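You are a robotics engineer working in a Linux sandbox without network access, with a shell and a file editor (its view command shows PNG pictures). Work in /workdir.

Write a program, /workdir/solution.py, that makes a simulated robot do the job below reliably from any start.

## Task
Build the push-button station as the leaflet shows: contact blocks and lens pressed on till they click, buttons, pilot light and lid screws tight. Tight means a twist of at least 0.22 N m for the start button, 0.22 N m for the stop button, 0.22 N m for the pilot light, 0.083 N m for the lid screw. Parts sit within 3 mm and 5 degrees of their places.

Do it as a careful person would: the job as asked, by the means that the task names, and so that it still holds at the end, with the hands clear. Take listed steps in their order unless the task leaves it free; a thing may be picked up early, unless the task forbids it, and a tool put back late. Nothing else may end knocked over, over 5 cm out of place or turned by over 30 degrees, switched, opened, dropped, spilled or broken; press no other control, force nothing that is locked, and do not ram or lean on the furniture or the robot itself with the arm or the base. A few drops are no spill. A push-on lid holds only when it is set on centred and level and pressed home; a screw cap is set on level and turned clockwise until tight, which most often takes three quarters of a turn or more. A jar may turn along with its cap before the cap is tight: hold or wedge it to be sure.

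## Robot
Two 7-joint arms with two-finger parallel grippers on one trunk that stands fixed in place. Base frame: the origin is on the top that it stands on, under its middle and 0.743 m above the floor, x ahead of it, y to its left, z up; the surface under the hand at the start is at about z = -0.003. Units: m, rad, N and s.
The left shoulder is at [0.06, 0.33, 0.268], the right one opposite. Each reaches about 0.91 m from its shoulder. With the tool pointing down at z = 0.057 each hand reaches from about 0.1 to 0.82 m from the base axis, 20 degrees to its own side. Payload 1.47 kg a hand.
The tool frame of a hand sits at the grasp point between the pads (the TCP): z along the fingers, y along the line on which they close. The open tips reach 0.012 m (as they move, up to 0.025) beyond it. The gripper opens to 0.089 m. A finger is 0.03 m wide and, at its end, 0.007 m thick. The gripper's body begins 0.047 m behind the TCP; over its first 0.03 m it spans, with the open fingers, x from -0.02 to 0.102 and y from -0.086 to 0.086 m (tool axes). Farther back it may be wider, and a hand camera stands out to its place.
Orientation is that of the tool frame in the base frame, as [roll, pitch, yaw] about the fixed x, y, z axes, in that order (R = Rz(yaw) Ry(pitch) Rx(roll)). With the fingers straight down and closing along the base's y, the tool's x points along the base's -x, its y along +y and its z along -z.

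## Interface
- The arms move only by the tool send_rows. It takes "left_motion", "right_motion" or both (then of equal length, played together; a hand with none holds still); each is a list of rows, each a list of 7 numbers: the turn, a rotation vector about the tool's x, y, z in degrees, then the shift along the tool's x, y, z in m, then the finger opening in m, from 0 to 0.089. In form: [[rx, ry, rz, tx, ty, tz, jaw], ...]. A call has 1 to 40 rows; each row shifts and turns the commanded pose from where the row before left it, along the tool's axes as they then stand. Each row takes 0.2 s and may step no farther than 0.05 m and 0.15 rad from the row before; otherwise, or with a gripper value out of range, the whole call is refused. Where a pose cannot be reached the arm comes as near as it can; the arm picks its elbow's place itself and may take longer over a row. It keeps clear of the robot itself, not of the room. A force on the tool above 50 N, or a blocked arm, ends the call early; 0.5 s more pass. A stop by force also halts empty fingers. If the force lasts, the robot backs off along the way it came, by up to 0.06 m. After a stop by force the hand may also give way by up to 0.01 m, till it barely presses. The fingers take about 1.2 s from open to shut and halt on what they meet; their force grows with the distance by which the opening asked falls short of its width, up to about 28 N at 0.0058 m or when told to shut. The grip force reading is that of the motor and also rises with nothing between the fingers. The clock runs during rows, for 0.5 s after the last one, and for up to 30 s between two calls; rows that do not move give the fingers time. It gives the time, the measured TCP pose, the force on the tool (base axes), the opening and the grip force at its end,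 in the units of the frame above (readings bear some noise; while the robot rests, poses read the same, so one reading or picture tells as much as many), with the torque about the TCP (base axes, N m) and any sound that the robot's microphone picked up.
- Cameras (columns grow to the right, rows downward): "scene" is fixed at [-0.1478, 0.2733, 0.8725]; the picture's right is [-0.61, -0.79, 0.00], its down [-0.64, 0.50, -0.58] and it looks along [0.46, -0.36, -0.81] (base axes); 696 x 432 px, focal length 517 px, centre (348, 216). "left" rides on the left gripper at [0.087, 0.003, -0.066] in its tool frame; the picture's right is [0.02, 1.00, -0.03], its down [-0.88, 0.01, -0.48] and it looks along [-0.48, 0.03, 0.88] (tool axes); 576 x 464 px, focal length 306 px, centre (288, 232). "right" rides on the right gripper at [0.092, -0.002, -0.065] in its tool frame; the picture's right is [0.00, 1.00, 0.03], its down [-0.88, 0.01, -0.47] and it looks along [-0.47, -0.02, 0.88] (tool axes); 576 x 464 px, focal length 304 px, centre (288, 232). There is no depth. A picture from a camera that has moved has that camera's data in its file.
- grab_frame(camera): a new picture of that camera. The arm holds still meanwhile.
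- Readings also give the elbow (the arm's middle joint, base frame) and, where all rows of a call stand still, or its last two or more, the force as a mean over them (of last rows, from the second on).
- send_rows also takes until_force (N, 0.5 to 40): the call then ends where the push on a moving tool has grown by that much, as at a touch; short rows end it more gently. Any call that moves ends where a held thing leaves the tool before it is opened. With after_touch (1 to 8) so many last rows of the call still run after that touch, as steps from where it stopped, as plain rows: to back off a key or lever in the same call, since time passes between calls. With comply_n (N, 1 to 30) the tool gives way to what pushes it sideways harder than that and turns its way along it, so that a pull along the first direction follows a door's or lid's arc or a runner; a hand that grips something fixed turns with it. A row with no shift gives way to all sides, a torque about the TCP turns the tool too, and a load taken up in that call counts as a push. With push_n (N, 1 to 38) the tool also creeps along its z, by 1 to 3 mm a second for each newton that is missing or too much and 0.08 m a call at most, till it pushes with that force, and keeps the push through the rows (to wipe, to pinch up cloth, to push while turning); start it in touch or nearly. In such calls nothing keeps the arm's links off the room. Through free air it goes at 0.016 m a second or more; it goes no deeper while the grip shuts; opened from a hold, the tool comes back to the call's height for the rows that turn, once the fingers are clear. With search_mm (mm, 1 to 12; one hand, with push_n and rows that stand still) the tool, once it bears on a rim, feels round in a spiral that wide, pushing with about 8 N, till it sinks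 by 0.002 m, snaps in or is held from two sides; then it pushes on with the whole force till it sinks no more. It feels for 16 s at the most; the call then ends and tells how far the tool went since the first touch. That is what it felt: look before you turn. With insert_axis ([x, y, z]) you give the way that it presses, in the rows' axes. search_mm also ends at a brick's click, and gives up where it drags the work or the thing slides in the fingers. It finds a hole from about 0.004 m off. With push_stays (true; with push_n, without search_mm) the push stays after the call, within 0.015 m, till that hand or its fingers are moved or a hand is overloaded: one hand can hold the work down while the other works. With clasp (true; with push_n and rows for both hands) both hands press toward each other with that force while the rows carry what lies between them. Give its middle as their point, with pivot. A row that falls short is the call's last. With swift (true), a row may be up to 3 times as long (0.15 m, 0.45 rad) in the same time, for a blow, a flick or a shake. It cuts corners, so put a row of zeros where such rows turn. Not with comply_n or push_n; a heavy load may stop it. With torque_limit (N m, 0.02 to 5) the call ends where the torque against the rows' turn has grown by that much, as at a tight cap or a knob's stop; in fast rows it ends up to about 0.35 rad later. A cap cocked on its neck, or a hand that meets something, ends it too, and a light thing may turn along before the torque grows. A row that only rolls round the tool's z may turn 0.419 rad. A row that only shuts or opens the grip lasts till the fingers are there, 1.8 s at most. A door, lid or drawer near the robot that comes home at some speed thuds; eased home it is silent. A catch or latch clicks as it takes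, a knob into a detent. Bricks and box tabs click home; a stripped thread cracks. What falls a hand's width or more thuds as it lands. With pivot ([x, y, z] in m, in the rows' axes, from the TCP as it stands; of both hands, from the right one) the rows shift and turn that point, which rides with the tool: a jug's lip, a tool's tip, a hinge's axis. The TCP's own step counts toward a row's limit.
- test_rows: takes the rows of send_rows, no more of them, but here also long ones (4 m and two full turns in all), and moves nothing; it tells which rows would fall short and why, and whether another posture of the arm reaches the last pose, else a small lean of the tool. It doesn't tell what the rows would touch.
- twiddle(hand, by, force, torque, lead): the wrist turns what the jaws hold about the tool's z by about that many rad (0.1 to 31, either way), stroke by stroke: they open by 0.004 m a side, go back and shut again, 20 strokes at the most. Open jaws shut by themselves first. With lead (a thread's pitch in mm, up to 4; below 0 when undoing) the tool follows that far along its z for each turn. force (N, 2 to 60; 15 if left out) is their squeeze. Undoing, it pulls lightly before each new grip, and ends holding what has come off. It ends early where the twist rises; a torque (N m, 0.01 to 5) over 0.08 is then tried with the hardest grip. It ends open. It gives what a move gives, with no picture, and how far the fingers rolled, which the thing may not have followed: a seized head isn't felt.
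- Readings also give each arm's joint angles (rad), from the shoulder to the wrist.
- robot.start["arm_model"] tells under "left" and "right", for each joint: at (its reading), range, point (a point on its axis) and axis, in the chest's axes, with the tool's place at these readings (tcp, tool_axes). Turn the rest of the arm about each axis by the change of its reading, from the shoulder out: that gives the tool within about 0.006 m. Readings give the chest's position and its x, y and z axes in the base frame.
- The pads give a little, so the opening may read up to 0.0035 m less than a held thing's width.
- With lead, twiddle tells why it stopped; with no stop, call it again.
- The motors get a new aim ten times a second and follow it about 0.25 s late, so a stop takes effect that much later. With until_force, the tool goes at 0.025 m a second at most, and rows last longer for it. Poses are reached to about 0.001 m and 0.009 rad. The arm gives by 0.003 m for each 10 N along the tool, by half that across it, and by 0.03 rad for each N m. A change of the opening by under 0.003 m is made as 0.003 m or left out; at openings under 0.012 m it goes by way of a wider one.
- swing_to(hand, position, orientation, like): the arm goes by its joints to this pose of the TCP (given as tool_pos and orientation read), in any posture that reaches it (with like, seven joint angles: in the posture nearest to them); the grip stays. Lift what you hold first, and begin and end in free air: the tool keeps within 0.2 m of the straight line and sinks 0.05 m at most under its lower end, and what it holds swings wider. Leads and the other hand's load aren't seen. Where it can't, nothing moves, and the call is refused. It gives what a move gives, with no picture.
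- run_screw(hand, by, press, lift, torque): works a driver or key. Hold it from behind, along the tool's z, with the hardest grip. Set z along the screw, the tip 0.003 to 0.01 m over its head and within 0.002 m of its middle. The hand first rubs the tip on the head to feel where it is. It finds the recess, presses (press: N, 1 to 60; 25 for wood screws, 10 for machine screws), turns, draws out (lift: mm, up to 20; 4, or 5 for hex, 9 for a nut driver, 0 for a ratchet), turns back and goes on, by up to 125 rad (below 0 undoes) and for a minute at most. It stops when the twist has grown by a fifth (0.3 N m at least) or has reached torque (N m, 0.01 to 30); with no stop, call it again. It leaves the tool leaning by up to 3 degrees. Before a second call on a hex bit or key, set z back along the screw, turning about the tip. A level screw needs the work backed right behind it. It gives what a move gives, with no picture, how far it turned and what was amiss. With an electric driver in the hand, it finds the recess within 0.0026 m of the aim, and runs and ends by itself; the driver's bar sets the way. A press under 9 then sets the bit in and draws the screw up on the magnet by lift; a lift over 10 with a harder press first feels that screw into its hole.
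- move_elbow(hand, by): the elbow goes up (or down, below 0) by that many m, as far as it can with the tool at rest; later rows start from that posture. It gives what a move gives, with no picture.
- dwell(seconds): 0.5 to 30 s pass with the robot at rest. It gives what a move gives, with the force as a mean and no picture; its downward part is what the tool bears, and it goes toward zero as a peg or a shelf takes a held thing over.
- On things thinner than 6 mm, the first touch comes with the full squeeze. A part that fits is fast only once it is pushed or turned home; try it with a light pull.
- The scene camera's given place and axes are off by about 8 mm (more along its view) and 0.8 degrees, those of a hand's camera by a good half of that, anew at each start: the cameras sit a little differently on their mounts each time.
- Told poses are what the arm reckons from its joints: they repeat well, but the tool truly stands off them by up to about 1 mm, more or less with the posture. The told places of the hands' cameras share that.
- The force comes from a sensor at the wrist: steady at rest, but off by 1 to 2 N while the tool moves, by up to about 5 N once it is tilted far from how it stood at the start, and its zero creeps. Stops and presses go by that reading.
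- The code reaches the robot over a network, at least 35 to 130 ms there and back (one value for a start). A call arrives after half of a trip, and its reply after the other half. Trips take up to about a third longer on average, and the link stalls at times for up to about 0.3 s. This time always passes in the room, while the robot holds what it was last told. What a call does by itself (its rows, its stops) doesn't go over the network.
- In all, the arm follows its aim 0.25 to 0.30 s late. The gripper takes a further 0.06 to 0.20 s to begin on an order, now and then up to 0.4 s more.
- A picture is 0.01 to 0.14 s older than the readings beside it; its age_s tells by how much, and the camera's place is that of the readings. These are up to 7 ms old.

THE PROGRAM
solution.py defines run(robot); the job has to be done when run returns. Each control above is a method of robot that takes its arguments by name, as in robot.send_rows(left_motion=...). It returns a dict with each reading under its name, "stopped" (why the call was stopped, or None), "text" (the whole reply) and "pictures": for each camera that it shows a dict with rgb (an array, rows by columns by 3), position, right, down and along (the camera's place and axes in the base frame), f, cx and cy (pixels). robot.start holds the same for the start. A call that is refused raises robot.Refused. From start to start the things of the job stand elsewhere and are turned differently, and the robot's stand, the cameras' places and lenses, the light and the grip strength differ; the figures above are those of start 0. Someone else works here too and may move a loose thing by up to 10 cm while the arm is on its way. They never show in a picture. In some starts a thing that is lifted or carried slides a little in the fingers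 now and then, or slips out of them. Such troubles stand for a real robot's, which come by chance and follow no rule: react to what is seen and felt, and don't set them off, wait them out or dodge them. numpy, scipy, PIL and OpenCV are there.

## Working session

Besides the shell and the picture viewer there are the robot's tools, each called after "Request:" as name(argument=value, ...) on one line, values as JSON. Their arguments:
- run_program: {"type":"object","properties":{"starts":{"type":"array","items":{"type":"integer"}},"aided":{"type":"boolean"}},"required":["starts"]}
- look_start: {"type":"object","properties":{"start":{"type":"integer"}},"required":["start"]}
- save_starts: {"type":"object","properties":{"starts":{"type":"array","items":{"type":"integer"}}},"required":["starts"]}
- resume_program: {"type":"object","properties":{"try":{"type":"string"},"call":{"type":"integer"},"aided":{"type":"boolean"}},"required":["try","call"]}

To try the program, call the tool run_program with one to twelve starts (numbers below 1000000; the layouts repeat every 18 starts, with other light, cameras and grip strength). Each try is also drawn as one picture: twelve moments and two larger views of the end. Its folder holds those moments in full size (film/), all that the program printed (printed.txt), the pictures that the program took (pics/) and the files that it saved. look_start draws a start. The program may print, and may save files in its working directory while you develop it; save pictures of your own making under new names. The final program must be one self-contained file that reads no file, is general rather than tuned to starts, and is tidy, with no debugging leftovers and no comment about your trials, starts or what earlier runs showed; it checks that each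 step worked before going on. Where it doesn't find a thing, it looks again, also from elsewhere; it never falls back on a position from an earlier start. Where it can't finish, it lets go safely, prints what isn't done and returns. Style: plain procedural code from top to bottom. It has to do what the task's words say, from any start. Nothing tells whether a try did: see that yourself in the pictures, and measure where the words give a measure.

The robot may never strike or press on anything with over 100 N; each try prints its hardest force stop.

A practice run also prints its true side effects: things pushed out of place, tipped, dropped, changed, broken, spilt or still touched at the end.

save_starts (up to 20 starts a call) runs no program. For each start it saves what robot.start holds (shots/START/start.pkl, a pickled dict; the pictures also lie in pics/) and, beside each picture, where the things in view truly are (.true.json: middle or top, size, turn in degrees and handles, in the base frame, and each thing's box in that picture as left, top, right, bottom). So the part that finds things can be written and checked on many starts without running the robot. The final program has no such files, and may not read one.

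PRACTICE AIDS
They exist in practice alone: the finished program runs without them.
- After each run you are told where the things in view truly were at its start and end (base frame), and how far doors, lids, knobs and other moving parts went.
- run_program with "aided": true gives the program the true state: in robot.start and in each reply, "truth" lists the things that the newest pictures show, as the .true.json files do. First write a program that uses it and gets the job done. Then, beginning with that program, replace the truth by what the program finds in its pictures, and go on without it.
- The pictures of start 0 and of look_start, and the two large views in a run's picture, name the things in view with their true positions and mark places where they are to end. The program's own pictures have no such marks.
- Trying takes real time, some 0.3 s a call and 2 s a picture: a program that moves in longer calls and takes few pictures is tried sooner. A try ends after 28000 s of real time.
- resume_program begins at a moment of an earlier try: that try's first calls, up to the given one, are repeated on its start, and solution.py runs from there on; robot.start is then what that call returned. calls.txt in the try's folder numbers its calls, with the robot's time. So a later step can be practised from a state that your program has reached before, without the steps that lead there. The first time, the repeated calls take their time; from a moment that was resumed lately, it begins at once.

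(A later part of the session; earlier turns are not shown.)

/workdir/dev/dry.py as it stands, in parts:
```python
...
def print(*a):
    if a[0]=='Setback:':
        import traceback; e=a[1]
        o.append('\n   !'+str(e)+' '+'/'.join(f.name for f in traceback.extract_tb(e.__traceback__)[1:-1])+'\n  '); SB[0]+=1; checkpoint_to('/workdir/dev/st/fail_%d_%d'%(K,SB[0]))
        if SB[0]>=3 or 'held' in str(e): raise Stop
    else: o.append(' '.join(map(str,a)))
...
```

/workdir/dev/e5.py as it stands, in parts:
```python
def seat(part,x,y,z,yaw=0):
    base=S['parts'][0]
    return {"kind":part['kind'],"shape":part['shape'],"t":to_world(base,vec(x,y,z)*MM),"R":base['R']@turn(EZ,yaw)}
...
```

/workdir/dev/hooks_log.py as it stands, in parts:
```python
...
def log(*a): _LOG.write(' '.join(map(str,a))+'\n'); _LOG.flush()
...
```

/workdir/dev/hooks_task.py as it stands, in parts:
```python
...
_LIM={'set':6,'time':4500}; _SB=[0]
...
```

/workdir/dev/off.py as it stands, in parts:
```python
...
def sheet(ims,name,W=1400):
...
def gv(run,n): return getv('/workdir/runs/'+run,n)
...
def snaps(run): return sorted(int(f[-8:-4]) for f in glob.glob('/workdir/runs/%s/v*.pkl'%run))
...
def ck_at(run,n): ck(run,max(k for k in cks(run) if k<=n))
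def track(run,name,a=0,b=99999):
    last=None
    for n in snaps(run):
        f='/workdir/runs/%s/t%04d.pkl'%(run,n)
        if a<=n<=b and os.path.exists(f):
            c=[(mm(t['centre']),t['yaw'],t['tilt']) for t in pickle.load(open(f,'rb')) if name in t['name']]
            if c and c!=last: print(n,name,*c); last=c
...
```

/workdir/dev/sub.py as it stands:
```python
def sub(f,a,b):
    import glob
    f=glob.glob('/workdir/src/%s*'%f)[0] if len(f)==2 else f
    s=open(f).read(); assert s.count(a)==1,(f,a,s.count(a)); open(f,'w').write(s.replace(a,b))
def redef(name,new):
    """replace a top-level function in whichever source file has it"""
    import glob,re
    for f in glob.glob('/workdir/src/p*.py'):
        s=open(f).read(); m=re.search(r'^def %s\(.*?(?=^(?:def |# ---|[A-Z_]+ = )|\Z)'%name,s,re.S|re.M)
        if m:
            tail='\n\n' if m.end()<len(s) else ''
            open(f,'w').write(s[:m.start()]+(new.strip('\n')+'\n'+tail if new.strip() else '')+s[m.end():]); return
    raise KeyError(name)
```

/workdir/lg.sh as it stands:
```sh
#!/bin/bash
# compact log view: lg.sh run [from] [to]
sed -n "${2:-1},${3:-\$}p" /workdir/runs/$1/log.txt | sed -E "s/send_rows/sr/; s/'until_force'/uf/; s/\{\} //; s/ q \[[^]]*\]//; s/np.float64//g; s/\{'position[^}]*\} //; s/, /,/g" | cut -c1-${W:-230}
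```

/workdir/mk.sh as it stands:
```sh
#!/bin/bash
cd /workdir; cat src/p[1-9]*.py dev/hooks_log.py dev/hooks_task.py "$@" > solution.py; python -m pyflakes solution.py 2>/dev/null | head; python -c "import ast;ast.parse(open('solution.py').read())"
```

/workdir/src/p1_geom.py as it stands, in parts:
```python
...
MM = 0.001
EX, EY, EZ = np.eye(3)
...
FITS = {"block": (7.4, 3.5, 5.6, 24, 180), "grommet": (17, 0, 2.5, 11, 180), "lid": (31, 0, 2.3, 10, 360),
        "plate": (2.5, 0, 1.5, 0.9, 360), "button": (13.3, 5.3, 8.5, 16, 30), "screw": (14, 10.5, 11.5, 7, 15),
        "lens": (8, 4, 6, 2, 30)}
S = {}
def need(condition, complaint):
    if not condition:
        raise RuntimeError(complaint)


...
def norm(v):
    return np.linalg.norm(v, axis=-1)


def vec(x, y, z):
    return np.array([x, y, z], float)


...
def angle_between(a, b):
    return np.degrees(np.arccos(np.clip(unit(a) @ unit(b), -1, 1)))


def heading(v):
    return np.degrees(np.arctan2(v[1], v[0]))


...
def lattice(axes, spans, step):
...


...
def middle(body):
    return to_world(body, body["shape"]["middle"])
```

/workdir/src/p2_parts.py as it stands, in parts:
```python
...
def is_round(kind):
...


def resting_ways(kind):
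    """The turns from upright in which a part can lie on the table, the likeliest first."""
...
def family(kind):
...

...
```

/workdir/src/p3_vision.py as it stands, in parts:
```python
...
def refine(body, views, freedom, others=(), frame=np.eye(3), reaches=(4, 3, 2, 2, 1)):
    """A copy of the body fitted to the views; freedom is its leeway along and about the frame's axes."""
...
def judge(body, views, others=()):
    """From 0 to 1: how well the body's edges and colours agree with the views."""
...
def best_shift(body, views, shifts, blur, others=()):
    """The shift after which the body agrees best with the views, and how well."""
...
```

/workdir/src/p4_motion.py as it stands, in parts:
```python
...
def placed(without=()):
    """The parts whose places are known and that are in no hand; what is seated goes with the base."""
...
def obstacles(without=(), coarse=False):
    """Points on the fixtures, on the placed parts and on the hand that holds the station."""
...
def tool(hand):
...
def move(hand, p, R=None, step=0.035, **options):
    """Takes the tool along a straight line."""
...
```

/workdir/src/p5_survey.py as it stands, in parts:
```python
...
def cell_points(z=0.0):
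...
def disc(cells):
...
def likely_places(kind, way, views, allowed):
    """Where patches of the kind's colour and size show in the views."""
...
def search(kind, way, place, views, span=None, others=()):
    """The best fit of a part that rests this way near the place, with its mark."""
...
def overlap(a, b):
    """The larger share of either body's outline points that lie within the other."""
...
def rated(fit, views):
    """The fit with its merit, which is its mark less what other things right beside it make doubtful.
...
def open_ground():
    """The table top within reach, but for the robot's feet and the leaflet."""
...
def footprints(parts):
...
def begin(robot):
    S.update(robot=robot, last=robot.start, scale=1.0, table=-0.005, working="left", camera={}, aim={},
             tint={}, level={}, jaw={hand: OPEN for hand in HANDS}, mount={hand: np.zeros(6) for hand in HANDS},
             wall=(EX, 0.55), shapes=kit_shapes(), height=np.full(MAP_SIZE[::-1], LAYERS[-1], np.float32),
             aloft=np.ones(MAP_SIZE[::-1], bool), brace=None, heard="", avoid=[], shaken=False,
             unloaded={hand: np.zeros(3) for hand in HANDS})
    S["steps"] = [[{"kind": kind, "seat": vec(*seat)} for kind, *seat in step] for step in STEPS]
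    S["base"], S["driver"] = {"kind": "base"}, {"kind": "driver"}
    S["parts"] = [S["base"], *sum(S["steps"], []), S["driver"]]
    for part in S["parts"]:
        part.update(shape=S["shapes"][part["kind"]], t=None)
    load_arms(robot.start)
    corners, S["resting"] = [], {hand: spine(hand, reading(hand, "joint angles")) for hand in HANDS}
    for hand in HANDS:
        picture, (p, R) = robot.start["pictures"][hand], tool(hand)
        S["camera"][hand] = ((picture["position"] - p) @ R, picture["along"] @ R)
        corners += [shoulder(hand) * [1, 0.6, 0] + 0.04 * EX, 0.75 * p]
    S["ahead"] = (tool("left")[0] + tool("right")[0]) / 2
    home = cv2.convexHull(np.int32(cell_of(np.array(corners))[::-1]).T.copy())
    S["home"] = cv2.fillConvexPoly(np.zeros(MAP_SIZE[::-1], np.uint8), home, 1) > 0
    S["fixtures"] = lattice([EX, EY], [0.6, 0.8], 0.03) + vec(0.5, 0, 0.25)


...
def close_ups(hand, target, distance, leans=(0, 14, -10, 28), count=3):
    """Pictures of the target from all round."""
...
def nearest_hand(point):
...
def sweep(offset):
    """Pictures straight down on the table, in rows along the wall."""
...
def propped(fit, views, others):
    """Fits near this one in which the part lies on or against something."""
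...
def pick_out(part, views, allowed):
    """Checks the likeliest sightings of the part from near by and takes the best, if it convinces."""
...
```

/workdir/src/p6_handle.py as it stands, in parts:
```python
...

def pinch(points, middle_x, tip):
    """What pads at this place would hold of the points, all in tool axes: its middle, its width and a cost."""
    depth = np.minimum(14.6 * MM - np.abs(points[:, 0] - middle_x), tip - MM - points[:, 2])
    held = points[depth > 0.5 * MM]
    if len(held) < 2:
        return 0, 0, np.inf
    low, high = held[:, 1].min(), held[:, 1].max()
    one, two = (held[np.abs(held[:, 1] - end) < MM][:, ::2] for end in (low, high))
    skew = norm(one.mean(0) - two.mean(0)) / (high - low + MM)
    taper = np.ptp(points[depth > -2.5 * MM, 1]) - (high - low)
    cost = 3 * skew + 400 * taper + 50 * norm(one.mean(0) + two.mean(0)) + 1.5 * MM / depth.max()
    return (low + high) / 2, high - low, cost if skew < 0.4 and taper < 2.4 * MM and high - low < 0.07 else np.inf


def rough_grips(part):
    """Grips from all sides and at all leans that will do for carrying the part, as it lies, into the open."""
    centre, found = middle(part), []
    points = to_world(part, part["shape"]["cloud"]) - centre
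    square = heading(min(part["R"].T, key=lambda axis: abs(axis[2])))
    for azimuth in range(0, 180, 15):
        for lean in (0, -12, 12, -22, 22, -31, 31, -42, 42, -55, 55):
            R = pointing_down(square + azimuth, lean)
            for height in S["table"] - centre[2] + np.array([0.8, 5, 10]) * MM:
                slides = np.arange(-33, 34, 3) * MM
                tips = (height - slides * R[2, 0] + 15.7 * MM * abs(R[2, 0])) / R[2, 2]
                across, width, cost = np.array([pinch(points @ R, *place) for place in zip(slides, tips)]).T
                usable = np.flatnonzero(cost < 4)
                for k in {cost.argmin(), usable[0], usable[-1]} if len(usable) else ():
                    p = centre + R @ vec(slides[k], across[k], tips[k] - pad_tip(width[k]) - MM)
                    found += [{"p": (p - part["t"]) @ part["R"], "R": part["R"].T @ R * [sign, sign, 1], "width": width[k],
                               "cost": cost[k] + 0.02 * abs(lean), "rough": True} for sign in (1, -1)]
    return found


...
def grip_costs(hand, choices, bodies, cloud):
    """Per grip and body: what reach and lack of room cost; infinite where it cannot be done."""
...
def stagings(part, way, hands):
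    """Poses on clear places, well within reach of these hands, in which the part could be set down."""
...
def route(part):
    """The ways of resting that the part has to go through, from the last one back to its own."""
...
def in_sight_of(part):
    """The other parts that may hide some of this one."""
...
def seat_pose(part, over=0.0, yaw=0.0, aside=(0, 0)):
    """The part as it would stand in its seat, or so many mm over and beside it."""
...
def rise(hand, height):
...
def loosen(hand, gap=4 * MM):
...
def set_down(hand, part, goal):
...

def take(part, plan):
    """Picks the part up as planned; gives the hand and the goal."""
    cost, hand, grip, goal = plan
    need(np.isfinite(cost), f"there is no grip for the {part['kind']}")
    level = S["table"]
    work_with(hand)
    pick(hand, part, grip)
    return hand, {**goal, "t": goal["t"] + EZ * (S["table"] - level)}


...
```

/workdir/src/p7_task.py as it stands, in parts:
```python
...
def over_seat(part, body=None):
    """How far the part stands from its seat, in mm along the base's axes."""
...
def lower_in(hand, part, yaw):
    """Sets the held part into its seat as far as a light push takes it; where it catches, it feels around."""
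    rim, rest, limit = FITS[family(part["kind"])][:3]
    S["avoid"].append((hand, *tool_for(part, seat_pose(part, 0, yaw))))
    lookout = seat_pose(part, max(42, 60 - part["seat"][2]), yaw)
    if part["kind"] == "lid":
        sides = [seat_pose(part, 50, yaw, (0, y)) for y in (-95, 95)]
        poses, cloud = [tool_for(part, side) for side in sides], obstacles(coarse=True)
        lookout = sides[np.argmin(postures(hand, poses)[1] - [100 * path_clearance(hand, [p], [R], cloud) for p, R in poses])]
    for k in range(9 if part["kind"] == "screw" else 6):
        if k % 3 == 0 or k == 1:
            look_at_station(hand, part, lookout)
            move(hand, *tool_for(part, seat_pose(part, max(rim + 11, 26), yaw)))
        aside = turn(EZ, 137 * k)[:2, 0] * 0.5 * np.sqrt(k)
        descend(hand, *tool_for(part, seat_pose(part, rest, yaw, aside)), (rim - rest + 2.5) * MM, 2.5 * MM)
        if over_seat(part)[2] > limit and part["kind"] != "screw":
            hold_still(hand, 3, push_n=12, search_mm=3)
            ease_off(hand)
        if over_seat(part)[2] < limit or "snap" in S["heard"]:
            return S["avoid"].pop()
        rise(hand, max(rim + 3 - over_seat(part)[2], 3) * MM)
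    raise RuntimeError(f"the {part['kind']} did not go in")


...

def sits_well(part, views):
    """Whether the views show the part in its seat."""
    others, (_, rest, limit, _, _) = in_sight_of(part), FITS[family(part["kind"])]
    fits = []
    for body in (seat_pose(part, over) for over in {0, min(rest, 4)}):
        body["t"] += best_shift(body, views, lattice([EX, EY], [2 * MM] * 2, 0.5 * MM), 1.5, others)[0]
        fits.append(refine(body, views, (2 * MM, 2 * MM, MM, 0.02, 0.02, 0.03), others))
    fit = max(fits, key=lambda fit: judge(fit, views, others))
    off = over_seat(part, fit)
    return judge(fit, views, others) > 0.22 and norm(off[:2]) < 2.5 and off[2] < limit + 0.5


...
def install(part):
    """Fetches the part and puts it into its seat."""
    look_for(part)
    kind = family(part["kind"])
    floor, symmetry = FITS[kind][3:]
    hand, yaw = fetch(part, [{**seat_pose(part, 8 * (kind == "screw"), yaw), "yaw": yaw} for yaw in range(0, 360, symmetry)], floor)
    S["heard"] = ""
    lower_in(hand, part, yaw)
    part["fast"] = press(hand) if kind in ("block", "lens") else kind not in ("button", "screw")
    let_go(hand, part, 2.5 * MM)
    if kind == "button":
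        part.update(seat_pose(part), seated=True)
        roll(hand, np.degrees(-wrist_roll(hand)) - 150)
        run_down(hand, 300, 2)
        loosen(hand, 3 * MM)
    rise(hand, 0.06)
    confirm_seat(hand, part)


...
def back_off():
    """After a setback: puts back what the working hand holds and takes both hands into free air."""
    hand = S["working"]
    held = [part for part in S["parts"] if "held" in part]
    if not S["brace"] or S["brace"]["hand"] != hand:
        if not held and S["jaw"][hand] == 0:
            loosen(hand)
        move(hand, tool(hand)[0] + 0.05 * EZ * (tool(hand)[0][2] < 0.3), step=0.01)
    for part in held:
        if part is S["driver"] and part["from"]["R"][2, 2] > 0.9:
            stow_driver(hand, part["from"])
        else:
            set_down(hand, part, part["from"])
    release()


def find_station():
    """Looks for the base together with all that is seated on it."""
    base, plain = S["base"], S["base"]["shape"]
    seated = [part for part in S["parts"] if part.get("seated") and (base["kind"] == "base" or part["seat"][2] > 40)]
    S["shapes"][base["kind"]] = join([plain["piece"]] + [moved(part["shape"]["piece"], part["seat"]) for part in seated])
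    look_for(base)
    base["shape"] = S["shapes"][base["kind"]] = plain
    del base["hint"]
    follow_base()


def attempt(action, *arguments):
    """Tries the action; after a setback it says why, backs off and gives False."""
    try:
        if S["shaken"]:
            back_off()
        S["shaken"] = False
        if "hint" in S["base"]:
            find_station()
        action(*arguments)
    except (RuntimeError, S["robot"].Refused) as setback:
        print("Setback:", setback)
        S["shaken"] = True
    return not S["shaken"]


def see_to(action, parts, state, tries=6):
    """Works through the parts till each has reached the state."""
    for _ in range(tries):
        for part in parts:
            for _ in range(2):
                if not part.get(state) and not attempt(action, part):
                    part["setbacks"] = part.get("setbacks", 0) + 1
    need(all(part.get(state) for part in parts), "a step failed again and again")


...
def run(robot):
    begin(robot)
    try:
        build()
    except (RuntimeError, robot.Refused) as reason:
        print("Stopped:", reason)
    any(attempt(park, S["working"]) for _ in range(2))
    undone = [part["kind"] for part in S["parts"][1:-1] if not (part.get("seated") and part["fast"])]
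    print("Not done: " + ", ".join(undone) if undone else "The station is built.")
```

```bash
cd /workdir && cat dev/vw.py; ./lg.sh 040_start14 279 320 | grep -E "#|stopped" | cut -c1-200; python - <<'E'
exec(open('/workdir/dev/off.py').read())
track('040_start14','white legend',170)
ck_at('040_start14',210)
ns=[n for n in snaps('040_start14') if n>176]
sheet([(255*(gv('040_start14',n)['rgb']/255.)**.7).astype(np.uint8)[130:,120:460] for n in ns],'a')
E
```

```text
# vw.py run cols scale crop n n n
import sys,pickle,cv2,numpy as np
d='/workdir/runs/'+sys.argv[1]; cols=int(sys.argv[2]); sc=float(sys.argv[3]); crop=sys.argv[4]
ims=[]
for n in sys.argv[5:]:
    im=np.array(pickle.load(open('%s/v%04d.pkl'%(d,int(n)),'rb'))[0]['rgb'],np.uint8)[:,:,::-1]
    im=(255*(im/255.)**0.7).astype(np.uint8)
    if crop!='-':
        x0,y0,x1,y1=map(int,crop.split(',')); im=im[y0:y1,x0:x1]
    im=cv2.resize(im,None,fx=sc,fy=sc,interpolation=cv2.INTER_CUBIC if sc>1 else cv2.INTER_AREA); cv2.putText(im,n,(3,14),0,0.5,(0,255,255),1); ims.append(im)
while len(ims)%cols: ims.append(ims[0]*0)
cv2.imwrite('/workdir/v/a.png',np.vstack([np.hstack(ims[i:i+cols]) for i in range(0,len(ims),cols)]))
   # plancpu 2.1
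   # take white plate 10.88 left [85.6,-153.1,-3.5] grip [0.0,-0.9,27.7] w 36.7 lean 12 12 to [139.7,-46.4,-5.2]
   # refit white plate [-0.9,0.6,-0.2] 0.0 0.68
183 358.8/419 sr l 10 {uf: 4.0} [91.9,-153.3,20.2] F [0.6,0.6,0.8] T [0.01,0.09,0.0] w 0.0486 g 0.1 stopped in row 10 (left hand): TOUCH
   # inhand white plate [0.5,-0.1,0.5] [0.0,0.4,-0.0] 0.65
192 372.4/433 sr l 7 {uf: 4.0} [139.3,-45.7,22.9] F [0.7,0.1,0.9] T [0.01,0.1,0.01] w 0.0368 g 28.0 stopped in row 6 (left hand): TOUCH
   # refit white plate [0.1,-0.2,-0.3] -0.1 0.64
   # plancpu 0.1
   # take white plate 3.39 left [136.3,-40.3,-3.5] grip [0.0,-7.3,23.4] w 48.9 lean 0 0 to 0
   # refit white plate [-0.4,-0.2,-0.1] 0.3 0.65
203 387.6/444 sr l 11 {uf: 4.0} [136.2,-40.8,15.7] F [0.5,0.6,1.5] T [-0.01,0.08,0.0] w 0.0605 g 0.1 stopped in row 10 (left hand): TOUCH
180 white legend ([85.0, -152.0, -4.0], -94.0, 0)
190 white legend ([136.0, -40.0, 36.0], -150.0, 0)
195 white legend ([136.0, -40.0, -4.0], -150.0, 0)
210 white legend ([287.0, -157.0, 96.0], -80.0, 4)
```

View /workdir/v/a.png

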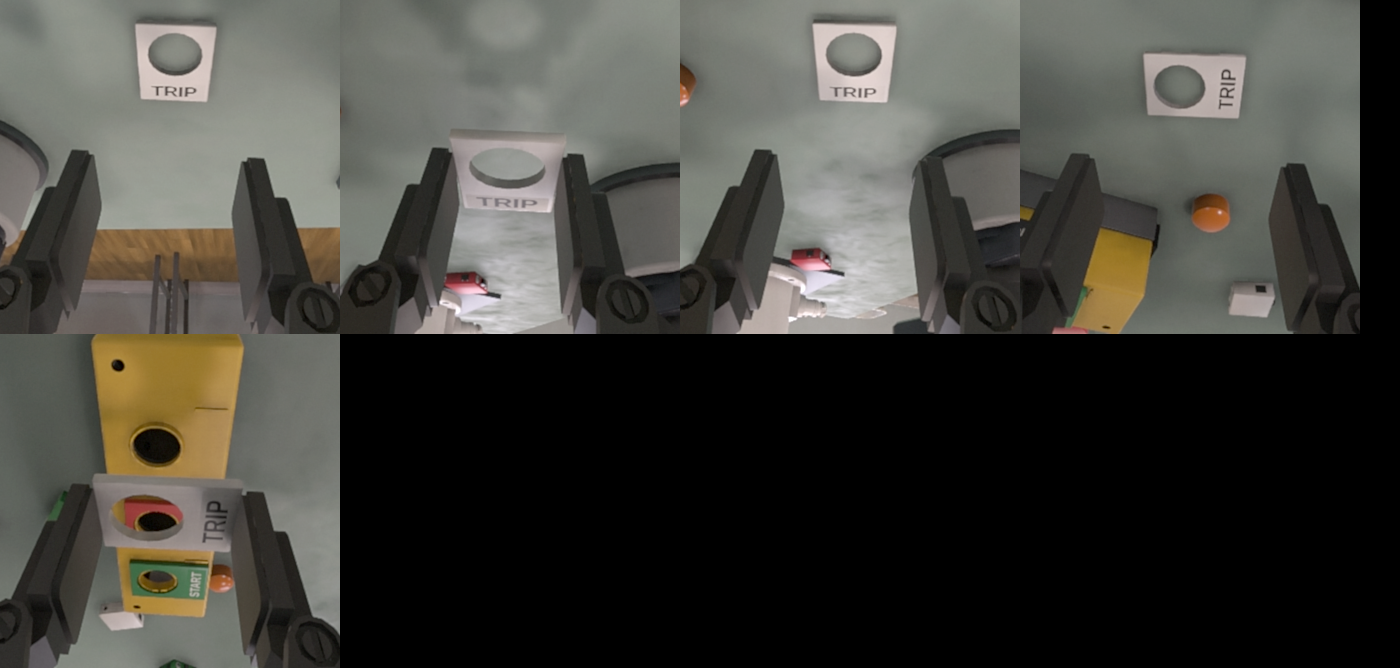

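```bash
cd /workdir && cat > dev/stat.py <<'E'
import sys,re,glob,collections
D=collections.defaultdict(list)
for f in sorted(glob.glob('/workdir/runs/%s/log.txt'%sys.argv[1])):
    for l in open(f):
        m=re.match(r'\s+# (inhand|refit|sits) ([a-z ]+?) [\[TF].* (\S+)$',l)
        if m:
            k=m[2] if 'grommet' in m[2] or 'button' in m[2] else m[2].split()[-1]; D[m[1],k].append(int(100*float(m[3])))
for k in sorted(D):
    v=sorted(D[k]); print(*k,len(v),v[:6],'med',v[len(v)//2])
E
python dev/stat.py "040*"; for r in 0 1 8 13 14 4; do echo "== $r"; grep -E "# over|search_mm" runs/040_start$r/log.txt | sed -E 's/.*search_mm.*q \[[^]]*\]/SEARCH/; s/ +# over //; s/, /,/g' | cut -c1-150 | tr '\n' ';' | sed -E 's/(green|red|white) plate/P/g; s/(black|white) grommet/G/g'; echo; done
```

```text
inhand base 5 [22, 30, 32, 36, 37] med 32
inhand black grommet 6 [30, 31, 34, 34, 38, 50] med 34
inhand lid 5 [25, 31, 37, 38, 45] med 37
inhand plate 15 [18, 24, 27, 32, 34, 35] med 39
inhand start button 2 [22, 37] med 37
inhand stop button 5 [36, 39, 40, 43, 57] med 40
inhand white grommet 11 [17, 22, 24, 30, 30, 30] med 30
refit base 28 [26, 28, 31, 32, 36, 40] med 46
refit black grommet 6 [53, 53, 56, 61, 66, 71] med 61
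refit box 17 [52, 57, 62, 63, 63, 63] med 66
refit lens 1 [73] med 73
refit lid 5 [64, 70, 72, 73, 74] med 72
refit plate 18 [48, 55, 61, 61, 61, 64] med 65
refit start button 2 [53, 63] med 63
refit stop button 8 [42, 43, 50, 55, 55, 57] med 55
refit white grommet 12 [48, 49, 49, 50, 51, 51] med 64
sits black grommet 6 [50, 51, 52, 55, 64, 65] med 55
sits lid 5 [63, 72, 73, 73, 75] med 73
sits plate 12 [36, 41, 41, 44, 46, 47] med 48
sits start button 2 [56, 59] med 59
sits stop button 2 [34, 49] med 49
sits white grommet 5 [47, 56, 57, 65, 79] med 57
== 0
G [-0.4,-0.3,-0.9] ;G [-0.4,-0.3,-0.9] ;G [0.3,0.6,0.2] seen;G [-0.5,1.0,15.0] ;SEARCH the right tool went since the first touch: [0.0006,0.0027,0.0];G [-2.1,0.9,15.1] ;G [-2.1,0.9,15.1] ;G [-0.4,0.2,15.0] ;SEARCH the right tool went since the first touch: [-0.0007,0.0028,0.0];G [-3.5,-0.1,-0.5] ;G [0.3,-0.1,-0.2] seen;lid [0.1,0.4,0.4] ;lid [0.1,0.4,0.4] ;lid [-0.0,0.2,0.0] seen;P [-0.3,0.7,-0.6] ;P [-0.3,0.7,-0.6] ;P [0.2,0.1,-0.8] seen;P [-0.3,1.1,0.4] ;P [-0.3,1.1,0.4] ;P [-0.9,1.1,0.2] seen;P [1.0,0.3,0.5] ;P [1.0,0.3,0.5] ;P [0.1,-0.5,0.2] seen;start button [0.4,0.3,4.4] ;start button [0.4,0.3,4.4] ;start button [-0.7,-0.0,0.1] seen;stop button [-0.0,0.3,3.8] ;stop button [-0.0,0.3,3.8] ;stop button [-0.5,-0.8,3.7] seen;
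== 1
G [-0.5,-0.1,15.7] ;SEARCH the right tool went since the first touch: [0.0004,0.0022,-0.0171] stopped in row 3 (right hand): it sank and bears again,or is held from two s;G [-2.8,1.3,-0.6] ;G [0.5,-1.8,0.1] seen;
== 8
G [-0.2,-0.1,15.0] ;SEARCH the right tool went since the first touch: [0.0028,-0.0012,-0.0173] stopped in row 3 (right hand): it sank and bears again,or is held from two ;G [-1.1,3.2,-0.9] ;G [-0.1,0.4,0.1] seen;G [0.3,0.1,0.0] ;G [0.3,0.1,0.0] ;G [0.2,-0.3,0.1] seen;lid [0.4,0.0,0.4] ;lid [0.4,0.0,0.4] ;lid [-0.1,0.1,0.0] seen;P [-0.4,0.3,-0.3] ;P [-0.4,0.3,-0.3] ;P [0.4,0.1,-1.1] seen;P [0.6,0.2,0.1] ;P [0.6,0.2,0.1] ;P [0.5,0.1,-1.1] seen;P [-0.3,-0.5,0.4] ;P [-0.3,-0.5,0.4] ;P [0.4,-0.5,-0.1] seen;start button [0.2,-0.1,3.8] ;start button [0.2,-0.1,3.8] ;start button [-1.1,0.0,0.0] seen;stop button [-0.7,-0.1,4.6] ;stop button [-0.7,-0.1,4.6] ;stop button [0.5,-0.0,3.7] seen;
== 13
G [-0.4,-0.2,15.1] ;SEARCH the right tool went since the first touch: [0.002,-0.001,-0.0165] stopped in row 3 (right hand): it sank and bears again,or is held from two si;G [-0.1,2.3,-0.9] ;G [0.1,0.4,0.1] seen;G [-0.2,0.5,-0.5] ;G [-0.2,0.5,-0.5] ;G [0.6,0.4,-0.1] seen;lid [0.6,0.1,1.8] ;lid [0.6,0.1,1.8] ;lid [-0.0,-0.0,0.0] seen;P [-0.1,0.6,-0.7] ;P [-0.1,0.6,-0.7] ;P [0.7,0.1,-0.9] seen;P [-0.3,-0.0,0.7] ;P [-0.3,-0.0,0.7] ;P [-0.0,-0.1,-0.1] seen;
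== 14
G [0.3,0.3,15.1] ;SEARCH the left tool went since the first touch: [-0.0016,-0.0024,-0.0163] stopped in row 3 (left hand): it sank and bears again,or is held from two s;G [3.1,-1.9,-0.8] ;G [0.1,-0.3,0.0] seen;G [0.2,0.2,-0.9] ;G [0.2,0.2,-0.9] ;G [0.6,0.6,-0.1] seen;lid [0.7,0.3,0.3] ;lid [0.7,0.3,0.3] ;lid [-0.0,0.0,0.0] seen;P [-0.5,0.4,0.5] ;P [-0.5,0.4,0.5] ;P [0.3,0.4,-0.6] seen;P [-0.4,-0.0,0.2] ;P [-0.4,-0.0,0.2] ;P [-0.5,0.1,-0.6] seen;P [0.1,-0.4,3.8] ;
== 4
G [0.6,0.1,-0.4] ;G [0.6,0.1,-0.4] ;G [0.2,0.4,0.1] seen;G [0.5,0.7,14.7] ;SEARCH the left tool went since the first touch: [-0.001,0.0028,-0.0001];G [-6.5,0.3,15.1] ;G [-6.5,0.3,15.1] ;G [0.7,0.4,-1.5] ;G [0.7,0.4,-1.5] ;G [0.4,-0.4,0.2] seen;lid [0.1,0.3,0.3] ;lid [0.1,0.3,0.3] ;lid [0.0,0.1,-0.0] seen;P [-0.4,0.1,1.2] ;P [-0.4,0.1,1.2] ;P [0.1,0.6,-1.3] seen;P [-0.4,0.0,0.3] ;P [-0.4,0.0,0.3] ;P [-0.2,-0.3,0.1] seen;
```

```bash
cd /workdir && python - <<'E'
exec(open('dev/sub.py').read())
redef('pinch','''def pinch(points, middle_x, tip):
    """What pads at this place would hold of the points, all in tool axes: its middle, its width and a cost."""
    depth = np.minimum(14.6 * MM - np.abs(points[:, 0] - middle_x), tip - MM - points[:, 2])
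    held = depth > 0.5 * MM
    if held.sum() < 2:
        return 0, 0, np.inf
    low, high = points[held, 1].min(), points[held, 1].max()
    sides = [held & (np.abs(points[:, 1] - end) < MM) for end in (low, high)]
    (one, two), bite = (points[side, ::2].mean(0) for side in sides), min(depth[side].max() for side in sides)
    skew = norm(one - two) / (high - low + MM)
    taper = np.ptp(points[depth > -2.5 * MM, 1]) - (high - low)
    cost = 3 * skew + 400 * taper + 50 * norm(one + two) + 3 * MM / bite
    firm = skew < 0.4 and taper < 2.4 * MM and high - low < 0.07 and bite > 1.5 * MM
    return (low + high) / 2, high - low, cost if firm else np.inf
''')
sub('p6','''S["table"] - centre[2] + np.array([0.8, 5, 10]) * MM''','''max(S["table"] - centre[2], points[:, 2].min() - MM) + np.array([0.8, 6, 11]) * MM''')
sub('p7','''part["kind"] != "screw":
            hold_still''','''family(part["kind"]) not in ("screw", "plate"):
            hold_still''')
redef('look_for','''def look_near(part, hint):
    """Looks for a part on the table round the place where it was last seen."""
    place = vec(*hint[:2], S["table"])
    near = norm(cell_points(S["table"]) - place) < 0.25
    pick_out(part, close_ups(nearest_hand(place), place, 0.3, (14, 28, 0, -14)), open_ground() & near)


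def look_on_station(part):
    """Looks for a part that has come to lie in the base or on the lid."""
    base, kind, fits = S["base"], part["kind"], []
    views, over = close_ups(nearest_hand(base["t"]), middle(base), 0.2), cv2.dilate(footprints([base]), disc(8)) > 0
    others = [base] + [other for other in placed() if other.get("seated")]
    for level in np.array((4, 11, 24, 37) if base["kind"] == "base" else (59, 62)) * MM * S["scale"]:
        lowered = [{**view, "c": view["c"] - level * EZ} for view in views]
        for way in resting_ways(kind)[:1 if family(kind) == "plate" else 3]:
            for place in likely_places(kind, way, lowered, over)[:3]:
                fit = search(kind, way, place, lowered, others=[{**other, "t": other["t"] - level * EZ} for other in others])
                fits.append({**fit, "t": fit["t"] + level * EZ})
    for fit in sorted(fits, key=lambda fit: -fit["mark"])[:4]:
        fits += [{**tipped, "mark": tipped["mark"] + 0.07} for tipped in propped(fit, views, others)]
    fits = [fit for fit in fits if fit["mark"] > 0.36 and all(overlap(fit, other) < 0.3 for other in others[1:])]
    if fits:
        part.update(rated(max(fits, key=lambda fit: fit["mark"]), views))


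def look_for(part):
    """Finds a part whose place is not known."""
    for offset in (0.04, -0.06):
        if part["t"] is None:
            pick_out(part, sweep(offset), open_ground())
        if part["t"] is None and part is not S["base"]:
            look_on_station(part)
    need(part["t"] is not None, f"the {part['kind']} was not found")
''')
sub('p7','''    look_for(base)
    base["shape"] = S["shapes"][base["kind"]] = plain
    del base["hint"]
''','''    try:
        look_near(base, base["hint"])
        look_for(base)
    finally:
        base["shape"] = S["shapes"][base["kind"]] = plain
    del base["hint"]
''')
sub('p7','''            find_station()
        action(*arguments)
''','''            find_station()
        for part in S["parts"]:
            if "hint" in part:
                look_near(part, part.pop("hint"))
        action(*arguments)
''')
sub('p7','''        S["shaken"] = True
    return not S["shaken"]''','''        S["shaken"] = True
    S["in a row"] = (S["in a row"] + 1) * S["shaken"]
    return not S["shaken"]''')
sub('p7','''                    part["setbacks"] = part.get("setbacks", 0) + 1
''','''                    part["setbacks"] = part.get("setbacks", 0) + 1
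                    need(S["in a row"] < 14, "nothing works any more")
''')
sub('p5','''    S["steps"] = [[''','''    S["in a row"], S["steps"] = 0, [[''')
sub('p7','''            set_down(hand, part, part["from"])
''','''            put_back(hand, part)
''')
sub('p6','''def take(part, plan):''','''def put_back(hand, part):
    """Sets the held part down where it was taken from or, failing that, on a clear place."""
    (offset, axes), former = part["in hand"], {**part, **part["from"], "cost": -1}
    goals = [former] + stagings(part, route(former)[-1], [hand])
    grip = {"p": -offset @ axes, "R": axes.T, "width": part["width"]}
    set_down(hand, part, goals[grip_costs(hand, [grip], goals, obstacles([part])).argmin()])


def take(part, plan):''')
sub('p7','''    look_for(part)
    kind = family(part["kind"])
    floor, symmetry = FITS[kind][3:]
''','''    look_for(part)
    kind = family(part["kind"])
    limit, floor, symmetry = FITS[kind][2:]
    if "fast" in part and norm(over_seat(part)[:2]) < 1.5 and over_seat(part)[2] < limit and part["R"][2, 2] > 0.999:
        return part.update(seat_pose(part), seated=True)
''')
sub('p7','''    any(attempt(park, S["working"]) for _ in range(2))
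''','''    if not any(attempt(park, S["working"]) for _ in range(3)):
        lay_down()
''')
sub('p7','''def find_station():''','''def lay_down():
    """Lowers what a hand still holds till it touches, and lets go."""
    for part in S["parts"]:
        if "held" in part:
            hand = part.pop("held")
            move(hand, vec(*tool(hand)[0][:2], S["table"]), step=5 * MM, until_force=4)
            loosen(hand)
            rise(hand, 0.1)


def find_station():''')
E
sed -n '/^def attempt/,$p' src/p7_task.py; sed -n '/^def make_view/,/^def paint/p' src/p3_vision.py | head -60
```

```text
def attempt(action, *arguments):
    """Tries the action; after a setback it says why, backs off and gives False."""
    try:
        if S["shaken"]:
            back_off()
        S["shaken"] = False
        if "hint" in S["base"]:
            find_station()
        for part in S["parts"]:
            if "hint" in part:
                look_near(part, part.pop("hint"))
        action(*arguments)
    except (RuntimeError, S["robot"].Refused) as setback:
        print("Setback:", setback)
        S["shaken"] = True
    S["in a row"] = (S["in a row"] + 1) * S["shaken"]
    return not S["shaken"]


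def see_to(action, parts, state, tries=6):
    """Works through the parts till each has reached the state."""
    for _ in range(tries):
        for part in parts:
            for _ in range(2):
                if not part.get(state) and not attempt(action, part):
                    part["setbacks"] = part.get("setbacks", 0) + 1
                    need(S["in a row"] < 14, "nothing works any more")
    need(all(part.get(state) for part in parts), "a step failed again and again")


def build():
    survey()
    for parts in S["steps"]:
        kind = family(parts[0]["kind"])
        if kind in ("block", "grommet", "lid"):
            attempt(place_station) or attempt(place_station)
        see_to(install, parts, "seated", 4)
        if kind == "screw":
            need(any(attempt(tighten_screws, parts) for _ in range(4)), "the screwdriver's work failed again and again")
        else:
            see_to(tighten_button if kind == "button" else press_home, parts, "fast", 2)
        release()


def run(robot):
    begin(robot)
    try:
        build()
    except (RuntimeError, robot.Refused) as reason:
        print("Stopped:", reason)
    if not any(attempt(park, S["working"]) for _ in range(3)):
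        lay_down()
    undone = [part["kind"] for part in S["parts"][1:-1] if not (part.get("seated") and part["fast"])]
    print("Not done: " + ", ".join(undone) if undone else "The station is built.")
def make_view(picture, hand, pose, jaw):
    """A hand's picture with its camera and the fingers that stand in it."""
    axes = spin(rotvec(np.array([picture["right"], picture["down"], picture["along"]]).T))
    view = {"rgb": np.ascontiguousarray(picture["rgb"], np.uint8), "hand": hand, "jaw": jaw, "p": pose[0], "R": pose[1],
            "f": picture["f"], "mid": np.array([picture["cx"], picture["cy"]]) - 0.5,
            "told": (np.array(picture["position"], float), axes), "fingers": finger_solids(jaw)}
    view["soft"] = cv2.GaussianBlur(view["rgb"].astype(np.float32), (0, 0), 0.6)
    set_mount(view, S["mount"][hand])
    return view


def set_mount(view, error):
    place, axes = view["told"]
    view["c"], view["C"] = place + axes @ error[:3], axes @ spin(error[3:])


def project(view, points):
    local = (points - view["c"]) @ view["C"]
    return local[..., :2] / np.maximum(local[..., 2:], 1e-3) * view["f"] + view["mid"]


def sample(image, pixels, mode=cv2.INTER_LINEAR):
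    """The image at these pixels; any number of them in any arrangement."""
    flat = pixels.reshape(-1, 2).astype(np.float32)
    grid = np.resize(flat, (len(flat) // 1024 + 1, 1024, 2))
    values = cv2.remap(image, grid, None, mode, borderMode=cv2.BORDER_REPLICATE)
    return values.reshape((-1,) + image.shape[2:])[:len(flat)].reshape(pixels.shape[:-1] + image.shape[2:])


def in_picture(view, points, border=5):
    pixels = project(view, points)
    return ((pixels > border) & (pixels < np.array(view["rgb"].shape[1::-1]) - 1 - border)).all(-1)


def unblocked(view, points, others=()):
    """Which points lie in the picture and behind neither the fingers nor the other bodies."""
    seen = in_picture(view, points)
    seen &= ~hidden(view["fingers"], (points - view["p"]) @ view["R"], (view["c"] - view["p"]) @ view["R"])
    for other in others:
        seen &= ~hidden(other["shape"], to_body(other, points), to_body(other, view["c"]), 0.3 * MM)
    return seen


def tones(view):
    """Per pixel: red over green, blue over green and brightness, as logarithms."""
    light = np.log(cv2.GaussianBlur(view["soft"], (0, 0), 0.6) + 6)
    return np.dstack([light[..., 0] - light[..., 1], light[..., 2] - light[..., 1], light.mean(2)])


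def bit(colour):
    return 1 << COLOURS.index(colour)


def paint(view):
```

```bash
cd /workdir && python - <<'E'
exec(open('dev/sub.py').read())
redef('sits_well','''def in_seat(part, body):
    """Whether the body stands as the part does in its seat."""
    limit, _, symmetry = FITS[family(part["kind"])][2:]
    off, R = over_seat(part, body), S["base"]["R"].T @ body["R"]
    askew = 0 if is_round(part["kind"]) else abs((heading(R[:, 0]) + symmetry / 2) % symmetry - symmetry / 2)
    return norm(off[:2]) < 2.5 and off[2] < limit + 0.5 and max(askew, angle_between(R[:, 2], EZ)) < 5


def sits_well(part, views):
    """Whether the views show the part in its seat."""
    others, fits = in_sight_of(part), []
    for body in (seat_pose(part, over) for over in {0, min(FITS[family(part["kind"])][1], 4)}):
        body["t"] += best_shift(body, views, lattice([EX, EY], [2 * MM] * 2, 0.5 * MM), 1.5, others)[0]
        fits.append(refine(body, views, (2 * MM, 2 * MM, MM, 0.02, 0.02, 0.03), others))
    fit = max(fits, key=lambda fit: judge(fit, views, others))
    return judge(fit, views, others) > 0.22 and in_seat(part, fit)
''')
sub('p7','''    limit, floor, symmetry = FITS[kind][2:]
    if "fast" in part and norm(over_seat(part)[:2]) < 1.5 and over_seat(part)[2] < limit and part["R"][2, 2] > 0.999:
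''','''    floor, symmetry = FITS[kind][3:]
    if "fast" in part and in_seat(part, part):
''')
E
cat > dev/noblocks.py <<'E'
_see=see_to
def see_to(action,parts,*a):
    if family(parts[0]['kind']) not in ('block','grommet'): _see(action,parts,*a)
_LIM.update(set=5,time=3600)
E
./mk.sh dev/noblocks.py
```

```text
(no output)
```

Request:
run_program(starts=[0,8,13,14,11], aided=true)

```text
start 0: the program ran to its end; ended at 786 s after 457 calls; force stops 0; side effects: none; picture: runs/041_start0/film.png
truly, at the start (base frame, m): button box base middle [0.339, -0.104, 0.024], turned -98.0 degrees; cable grommet middle [0.334, 0.081, 0.006], turned -97.0 degrees; blanking grommet middle [0.457, -0.252, 0.006], turned -76.0 degrees; button box lid middle [0.373, 0.236, 0.015], turned -158.0 degrees; green legend plate middle [0.515, -0.371, -0.001], turned 177.0 degrees; red legend plate middle [0.384, -0.471, -0.001], turned -113.0 degrees; white legend plate middle [0.262, -0.249, -0.001], turned -119.0 degrees; green contact block middle [0.375, -0.3, 0.003], turned 163.0 degrees; green contact block middle [0.223, 0.121, 0.003], turned 79.0 degrees; red contact block middle [0.477, 0.1, 0.003], turned 89.0 degrees; red contact block middle [0.445, -0.141, 0.003], turned 160.0 degrees; white contact block middle [0.186, 0.012, 0.003], turned 127.0 degrees; blue contact block middle [0.429, -0.046, 0.003], turned -178.0 degrees; start button middle [0.209, -0.556, 0.013], turned -30.0 degrees; stop button middle [0.431, -0.365, 0.014], turned -80.0 degrees; pilot light middle [0.159, -0.406, 0.013], turned 155.0 degrees
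truly, at the end (base frame, m): button box base middle [0.271, -0.02, 0.024], turned -93.0 degrees; cable grommet middle [0.334, 0.081, 0.006], turned -97.0 degrees; blanking grommet middle [0.457, -0.252, 0.006], turned -76.0 degrees; button box lid middle [0.271, -0.02, 0.039], turned -93.0 degrees; green legend plate middle [0.27, 0.031, 0.056], turned -93.0 degrees; red legend plate middle [0.268, -0.02, 0.056], turned -93.0 degrees; white legend plate middle [0.266, -0.071, 0.056], turned -92.0 degrees; green contact block middle [0.375, -0.3, 0.003], turned 163.0 degrees; green contact block middle [0.223, 0.121, 0.003], turned 79.0 degrees; red contact block middle [0.477, 0.1, 0.003], turned 89.0 degrees; red contact block middle [0.445, -0.141, 0.003], turned 160.0 degrees; white contact block middle [0.186, 0.012, 0.003], turned 127.0 degrees; blue contact block middle [0.429, -0.046, 0.003], turned -178.0 degrees; start button middle [0.277, 0.031, 0.062], turned -150.0 degrees; stop button middle [0.275, -0.02, 0.068], turned -31.0 degrees; pilot light middle [0.272, -0.071, 0.06], turned -128.0 degrees
[287] Setback: the right arm did not get through
[299] Setback: the fingers did not get to the start button
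[432] Setback: the right arm did not get through
[447] Setback: the fingers did not get to the start button
[447] Stopped: a step failed again and again
[453] Not done: green block, green block, red block, red block, white block, blue block, black grommet, white grommet, start button, screw, screw, lens

start 8: the program ran to its end; ended at 1544 s after 827 calls; force stops 0; side effects: st driver is still touched; picture: runs/041_start8/film.png
truly, at the start (base frame, m): button box base middle [0.314, -0.189, 0.026], turned -76.0 degrees; cable grommet middle [0.402, 0.221, 0.006], turned 126.0 degrees; blanking grommet middle [0.47, -0.052, 0.006], turned 109.0 degrees; button box lid middle [0.41, 0.079, 0.016], turned -84.0 degrees; green legend plate middle [0.477, -0.295, -0.001], turned 107.0 degrees; red legend plate middle [0.407, -0.244, -0.001], turned -69.0 degrees; white legend plate middle [0.373, -0.409, -0.001], turned 128.0 degrees; red contact block middle [0.075, -0.165, 0.003], turned 149.0 degrees; red contact block middle [0.469, -0.131, 0.003], turned 23.0 degrees; white contact block middle [0.101, 0.077, 0.003], turned -47.0 degrees; blue contact block middle [0.396, -0.182, 0.003], turned -103.0 degrees; start button middle [0.366, -0.485, 0.014], turned 20.0 degrees; stop button middle [0.539, -0.455, 0.015], turned -44.0 degrees; pilot light middle [0.217, -0.341, 0.014], turned 176.0 degrees; amber lens middle [0.167, -0.247, 0.004], turned 51.0 degrees; lid screw middle [0.143, -0.577, 0.0], turned -82.0 degrees
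truly, at the end (base frame, m): button box base middle [0.228, 0.113, 0.026], turned -104.0 degrees; cable grommet middle [0.402, 0.221, 0.006], turned 126.0 degrees; blanking grommet middle [0.47, -0.052, 0.006], turned 109.0 degrees; button box lid middle [0.228, 0.113, 0.042], turned -105.0 degrees; green legend plate middle [0.238, 0.169, 0.062], turned -105.0 degrees; red legend plate middle [0.224, 0.114, 0.061], turned -105.0 degrees; white legend plate middle [0.21, 0.06, 0.061], turned -103.0 degrees; green contact block middle [0.296, -0.004, 0.003], turned -142.0 degrees; green contact block middle [0.24, -0.027, 0.003], turned -66.0 degrees; red contact block middle [0.075, -0.165, 0.003], turned 149.0 degrees; red contact block middle [0.469, -0.131, 0.003], turned 23.0 degrees; white contact block middle [0.101, 0.077, 0.003], turned -47.0 degrees; blue contact block middle [0.396, -0.182, 0.003], turned -103.0 degrees; start button middle [0.246, 0.167, 0.066], turned 42.0 degrees; stop button middle [0.232, 0.112, 0.074], turned -96.0 degrees; pilot light middle [0.218, 0.058, 0.066], turned -166.0 degrees
[189] Setback: the left arm did not get through
[191] Setback: the left arm did not get through
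[540] Setback: the fingers missed the screw
[689] Setback: the screw was not found
[823] Setback: the box is not where it was
CRASH

start 13: the program ran to its end; ended at 1393 s after 654 calls; force stops 0; side effects: none; picture: runs/041_start13/film.png
truly, at the start (base frame, m): button box base middle [0.184, -0.054, 0.02], turned -114.0 degrees; cable grommet middle [0.234, 0.208, 0.001], turned -115.0 degrees; blanking grommet middle [0.477, 0.338, 0.001], turned 114.0 degrees; button box lid middle [0.411, 0.308, 0.011], turned -96.0 degrees; green legend plate middle [0.357, -0.039, -0.006], turned 134.0 degrees; red legend plate middle [0.413, -0.25, -0.006], turned -72.0 degrees; white legend plate middle [0.463, -0.042, -0.006], turned -180.0 degrees; green contact block middle [0.33, 0.351, -0.002], turned -89.0 degrees; green contact block middle [0.367, 0.04, -0.002], turned 174.0 degrees; red contact block middle [0.287, 0.415, -0.002], turned 18.0 degrees; red contact block middle [0.293, 0.197, -0.002], turned -83.0 degrees; white contact block middle [0.245, 0.347, -0.002], turned 169.0 degrees; blue contact block middle [0.354, 0.115, -0.002], turned -110.0 degrees; stop button middle [0.39, -0.179, 0.009], turned 177.0 degrees; pilot light middle [0.561, -0.26, 0.009], turned 51.0 degrees; amber lens middle [0.351, -0.043, -0.001], turned -63.0 degrees
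truly, at the end (base frame, m): button box base middle [0.24, 0.003, 0.02], turned -78.0 degrees; cable grommet middle [0.234, 0.208, 0.001], turned -115.0 degrees; blanking grommet middle [0.477, 0.338, 0.001], turned 114.0 degrees; button box lid middle [0.24, 0.003, 0.035], turned -78.0 degrees; green legend plate middle [0.225, 0.056, 0.054], turned -78.0 degrees; red legend plate middle [0.237, 0.003, 0.054], turned -78.0 degrees; white legend plate middle [0.249, -0.049, 0.054], turned -78.0 degrees; green contact block middle [0.33, 0.351, -0.002], turned -89.0 degrees; green contact block middle [0.367, 0.04, -0.002], turned 174.0 degrees; red contact block middle [0.287, 0.415, -0.002], turned 18.0 degrees; red contact block middle [0.293, 0.197, -0.002], turned -83.0 degrees; white contact block middle [0.245, 0.347, -0.002], turned 169.0 degrees; blue contact block middle [0.354, 0.115, -0.002], turned -110.0 degrees; start button middle [0.233, 0.057, 0.057], turned -112.0 degrees; stop button middle [0.244, 0.004, 0.066], turned -155.0 degrees; pilot light middle [0.256, -0.048, 0.058], turned -107.0 degrees
[552] Setback: the right arm did not get through
[559] Setback: the screwdriver did not go into its stand
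[564] Setback: the screwdriver did not go into its stand
[630] Setback: the box is not where it was
[630] Stopped: the screwdriver's work failed again and again
[654] Not done: green block, green block, red block, red block, white block, blue block, black grommet, white grommet, screw, screw, lens

start 14: the program ran to its end; ended at 1485 s after 677 calls; force stops 0; side effects: st driver is still touched; picture: runs/041_start14/film.png
truly, at the start (base frame, m): button box base middle [0.281, -0.101, 0.022], turned -81.0 degrees; cable grommet middle [0.14, -0.084, 0.004], turned -35.0 degrees; blanking grommet middle [0.206, 0.114, 0.004], turned 154.0 degrees; button box lid middle [0.364, 0.156, 0.013], turned 89.0 degrees; green legend plate middle [0.497, -0.408, -0.004], turned 85.0 degrees; red legend plate middle [0.36, -0.103, -0.004], turned -14.0 degrees; white legend plate middle [0.085, -0.152, -0.004], turned -94.0 degrees; green contact block middle [0.346, -0.03, 0.0], turned -112.0 degrees; red contact block middle [0.439, -0.004, 0.0], turned -140.0 degrees; red contact block middle [0.03, 0.227, 0.0], turned 49.0 degrees; white contact block middle [0.292, 0.115, 0.0], turned -61.0 degrees; blue contact block middle [0.455, -0.292, 0.0], turned -30.0 degrees; start button middle [0.18, -0.401, 0.01], turned -85.0 degrees; stop button middle [0.415, -0.239, 0.012], turned -106.0 degrees; pilot light middle [0.365, -0.412, 0.011], turned 146.0 degrees; amber lens middle [0.213, 0.02, 0.002], turned 125.0 degrees
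truly, at the end (base frame, m): button box base middle [0.267, -0.121, 0.022], turned -76.0 degrees; cable grommet middle [0.14, -0.084, 0.004], turned -35.0 degrees; blanking grommet middle [0.206, 0.114, 0.004], turned 154.0 degrees; button box lid middle [0.267, -0.122, 0.037], turned -76.0 degrees; green legend plate middle [0.252, -0.071, 0.056], turned -76.0 degrees; red legend plate middle [0.264, -0.123, 0.056], turned -76.0 degrees; white legend plate middle [0.277, -0.174, 0.056], turned -76.0 degrees; green contact block middle [0.346, -0.03, 0.0], turned -112.0 degrees; green contact block middle [0.209, 0.234, 0.0], turned 64.0 degrees; red contact block middle [0.44, -0.003, 0.0], turned -140.0 degrees; red contact block middle [0.03, 0.227, 0.0], turned 49.0 degrees; white contact block middle [0.292, 0.115, 0.0], turned -61.0 degrees; blue contact block middle [0.455, -0.292, 0.0], turned -30.0 degrees; start button middle [0.258, -0.069, 0.059], turned 126.0 degrees; stop button middle [0.271, -0.121, 0.068], turned -137.0 degrees; pilot light middle [0.284, -0.172, 0.06], turned 171.0 degrees
[87] Setback: the fingers missed the green plate
[660] Setback: a screw did not get tight
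[667] Setback: the screwdriver did not go into its stand
[672] Setback: the screwdriver did not go into its stand
[677] Setback: the screwdriver did not go into its stand
[677] Stopped: the screwdriver's work failed again and again
CRASH

start 11: the program ran to its end; ended at 1162 s after 617 calls; force stops 1, the hardest at 50 N; side effects: st driver is still touched; picture: runs/041_start11/film.png
truly, at the start (base frame, m): button box base middle [0.442, -0.396, 0.025], turned 122.0 degrees; cable grommet middle [0.446, -0.112, 0.005], turned -33.0 degrees; blanking grommet middle [0.347, 0.1, 0.005], turned -32.0 degrees; button box lid middle [0.292, 0.066, 0.015], turned -38.0 degrees; green legend plate middle [0.594, -0.194, -0.002], turned -67.0 degrees; red legend plate middle [0.351, -0.234, -0.002], turned -105.0 degrees; white legend plate middle [0.854, -0.192, -0.002], turned -147.0 degrees; green contact block middle [0.403, -0.18, 0.002], turned -154.0 degrees; green contact block middle [0.283, -0.007, 0.002], turned 42.0 degrees; red contact block middle [0.355, -0.111, 0.002], turned -30.0 degrees; red contact block middle [0.188, 0.05, 0.002], turned 69.0 degrees; white contact block middle [0.251, -0.161, 0.002], turned 41.0 degrees; blue contact block middle [0.298, -0.349, 0.002], turned 50.0 degrees; start button middle [0.545, -0.54, 0.013], turned -132.0 degrees; stop button middle [0.484, -0.235, 0.014], turned -41.0 degrees; pilot light middle [0.521, -0.092, 0.013], turned 120.0 degrees
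truly, at the end (base frame, m): button box base middle [0.178, -0.072, 0.025], turned -95.0 degrees; cable grommet middle [0.446, -0.112, 0.005], turned -33.0 degrees; blanking grommet middle [0.347, 0.1, 0.005], turned -32.0 degrees; button box lid middle [0.187, -0.072, 0.041], turned -95.0 degrees; green legend plate middle [0.189, -0.018, 0.059], turned -95.0 degrees; red legend plate middle [0.183, -0.072, 0.059], turned -96.0 degrees; white legend plate middle [0.18, -0.127, 0.06], turned -91.0 degrees; green contact block middle [0.403, -0.18, 0.002], turned -154.0 degrees; green contact block middle [0.283, -0.007, 0.002], turned 42.0 degrees; red contact block middle [0.355, -0.111, 0.002], turned -30.0 degrees; red contact block middle [0.188, 0.053, 0.002], turned 71.0 degrees; white contact block middle [0.251, -0.161, 0.002], turned 41.0 degrees; blue contact block middle [0.298, -0.349, 0.002], turned 50.0 degrees; start button middle [0.196, -0.018, 0.063], turned -91.0 degrees; stop button middle [0.191, -0.073, 0.072], turned -160.0 degrees; pilot light middle [0.186, -0.127, 0.065], turned -93.0 degrees
[590] Setback: the box is not where it was
[598] Setback: the screwdriver did not go into its stand
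[603] Setback: the screwdriver did not go into its stand
[610] Setback: the screwdriver did not go into its stand
[610] Stopped: the screwdriver's work failed again and again
[617] Setback: the screwdriver did not go into its stand
CRASH
```

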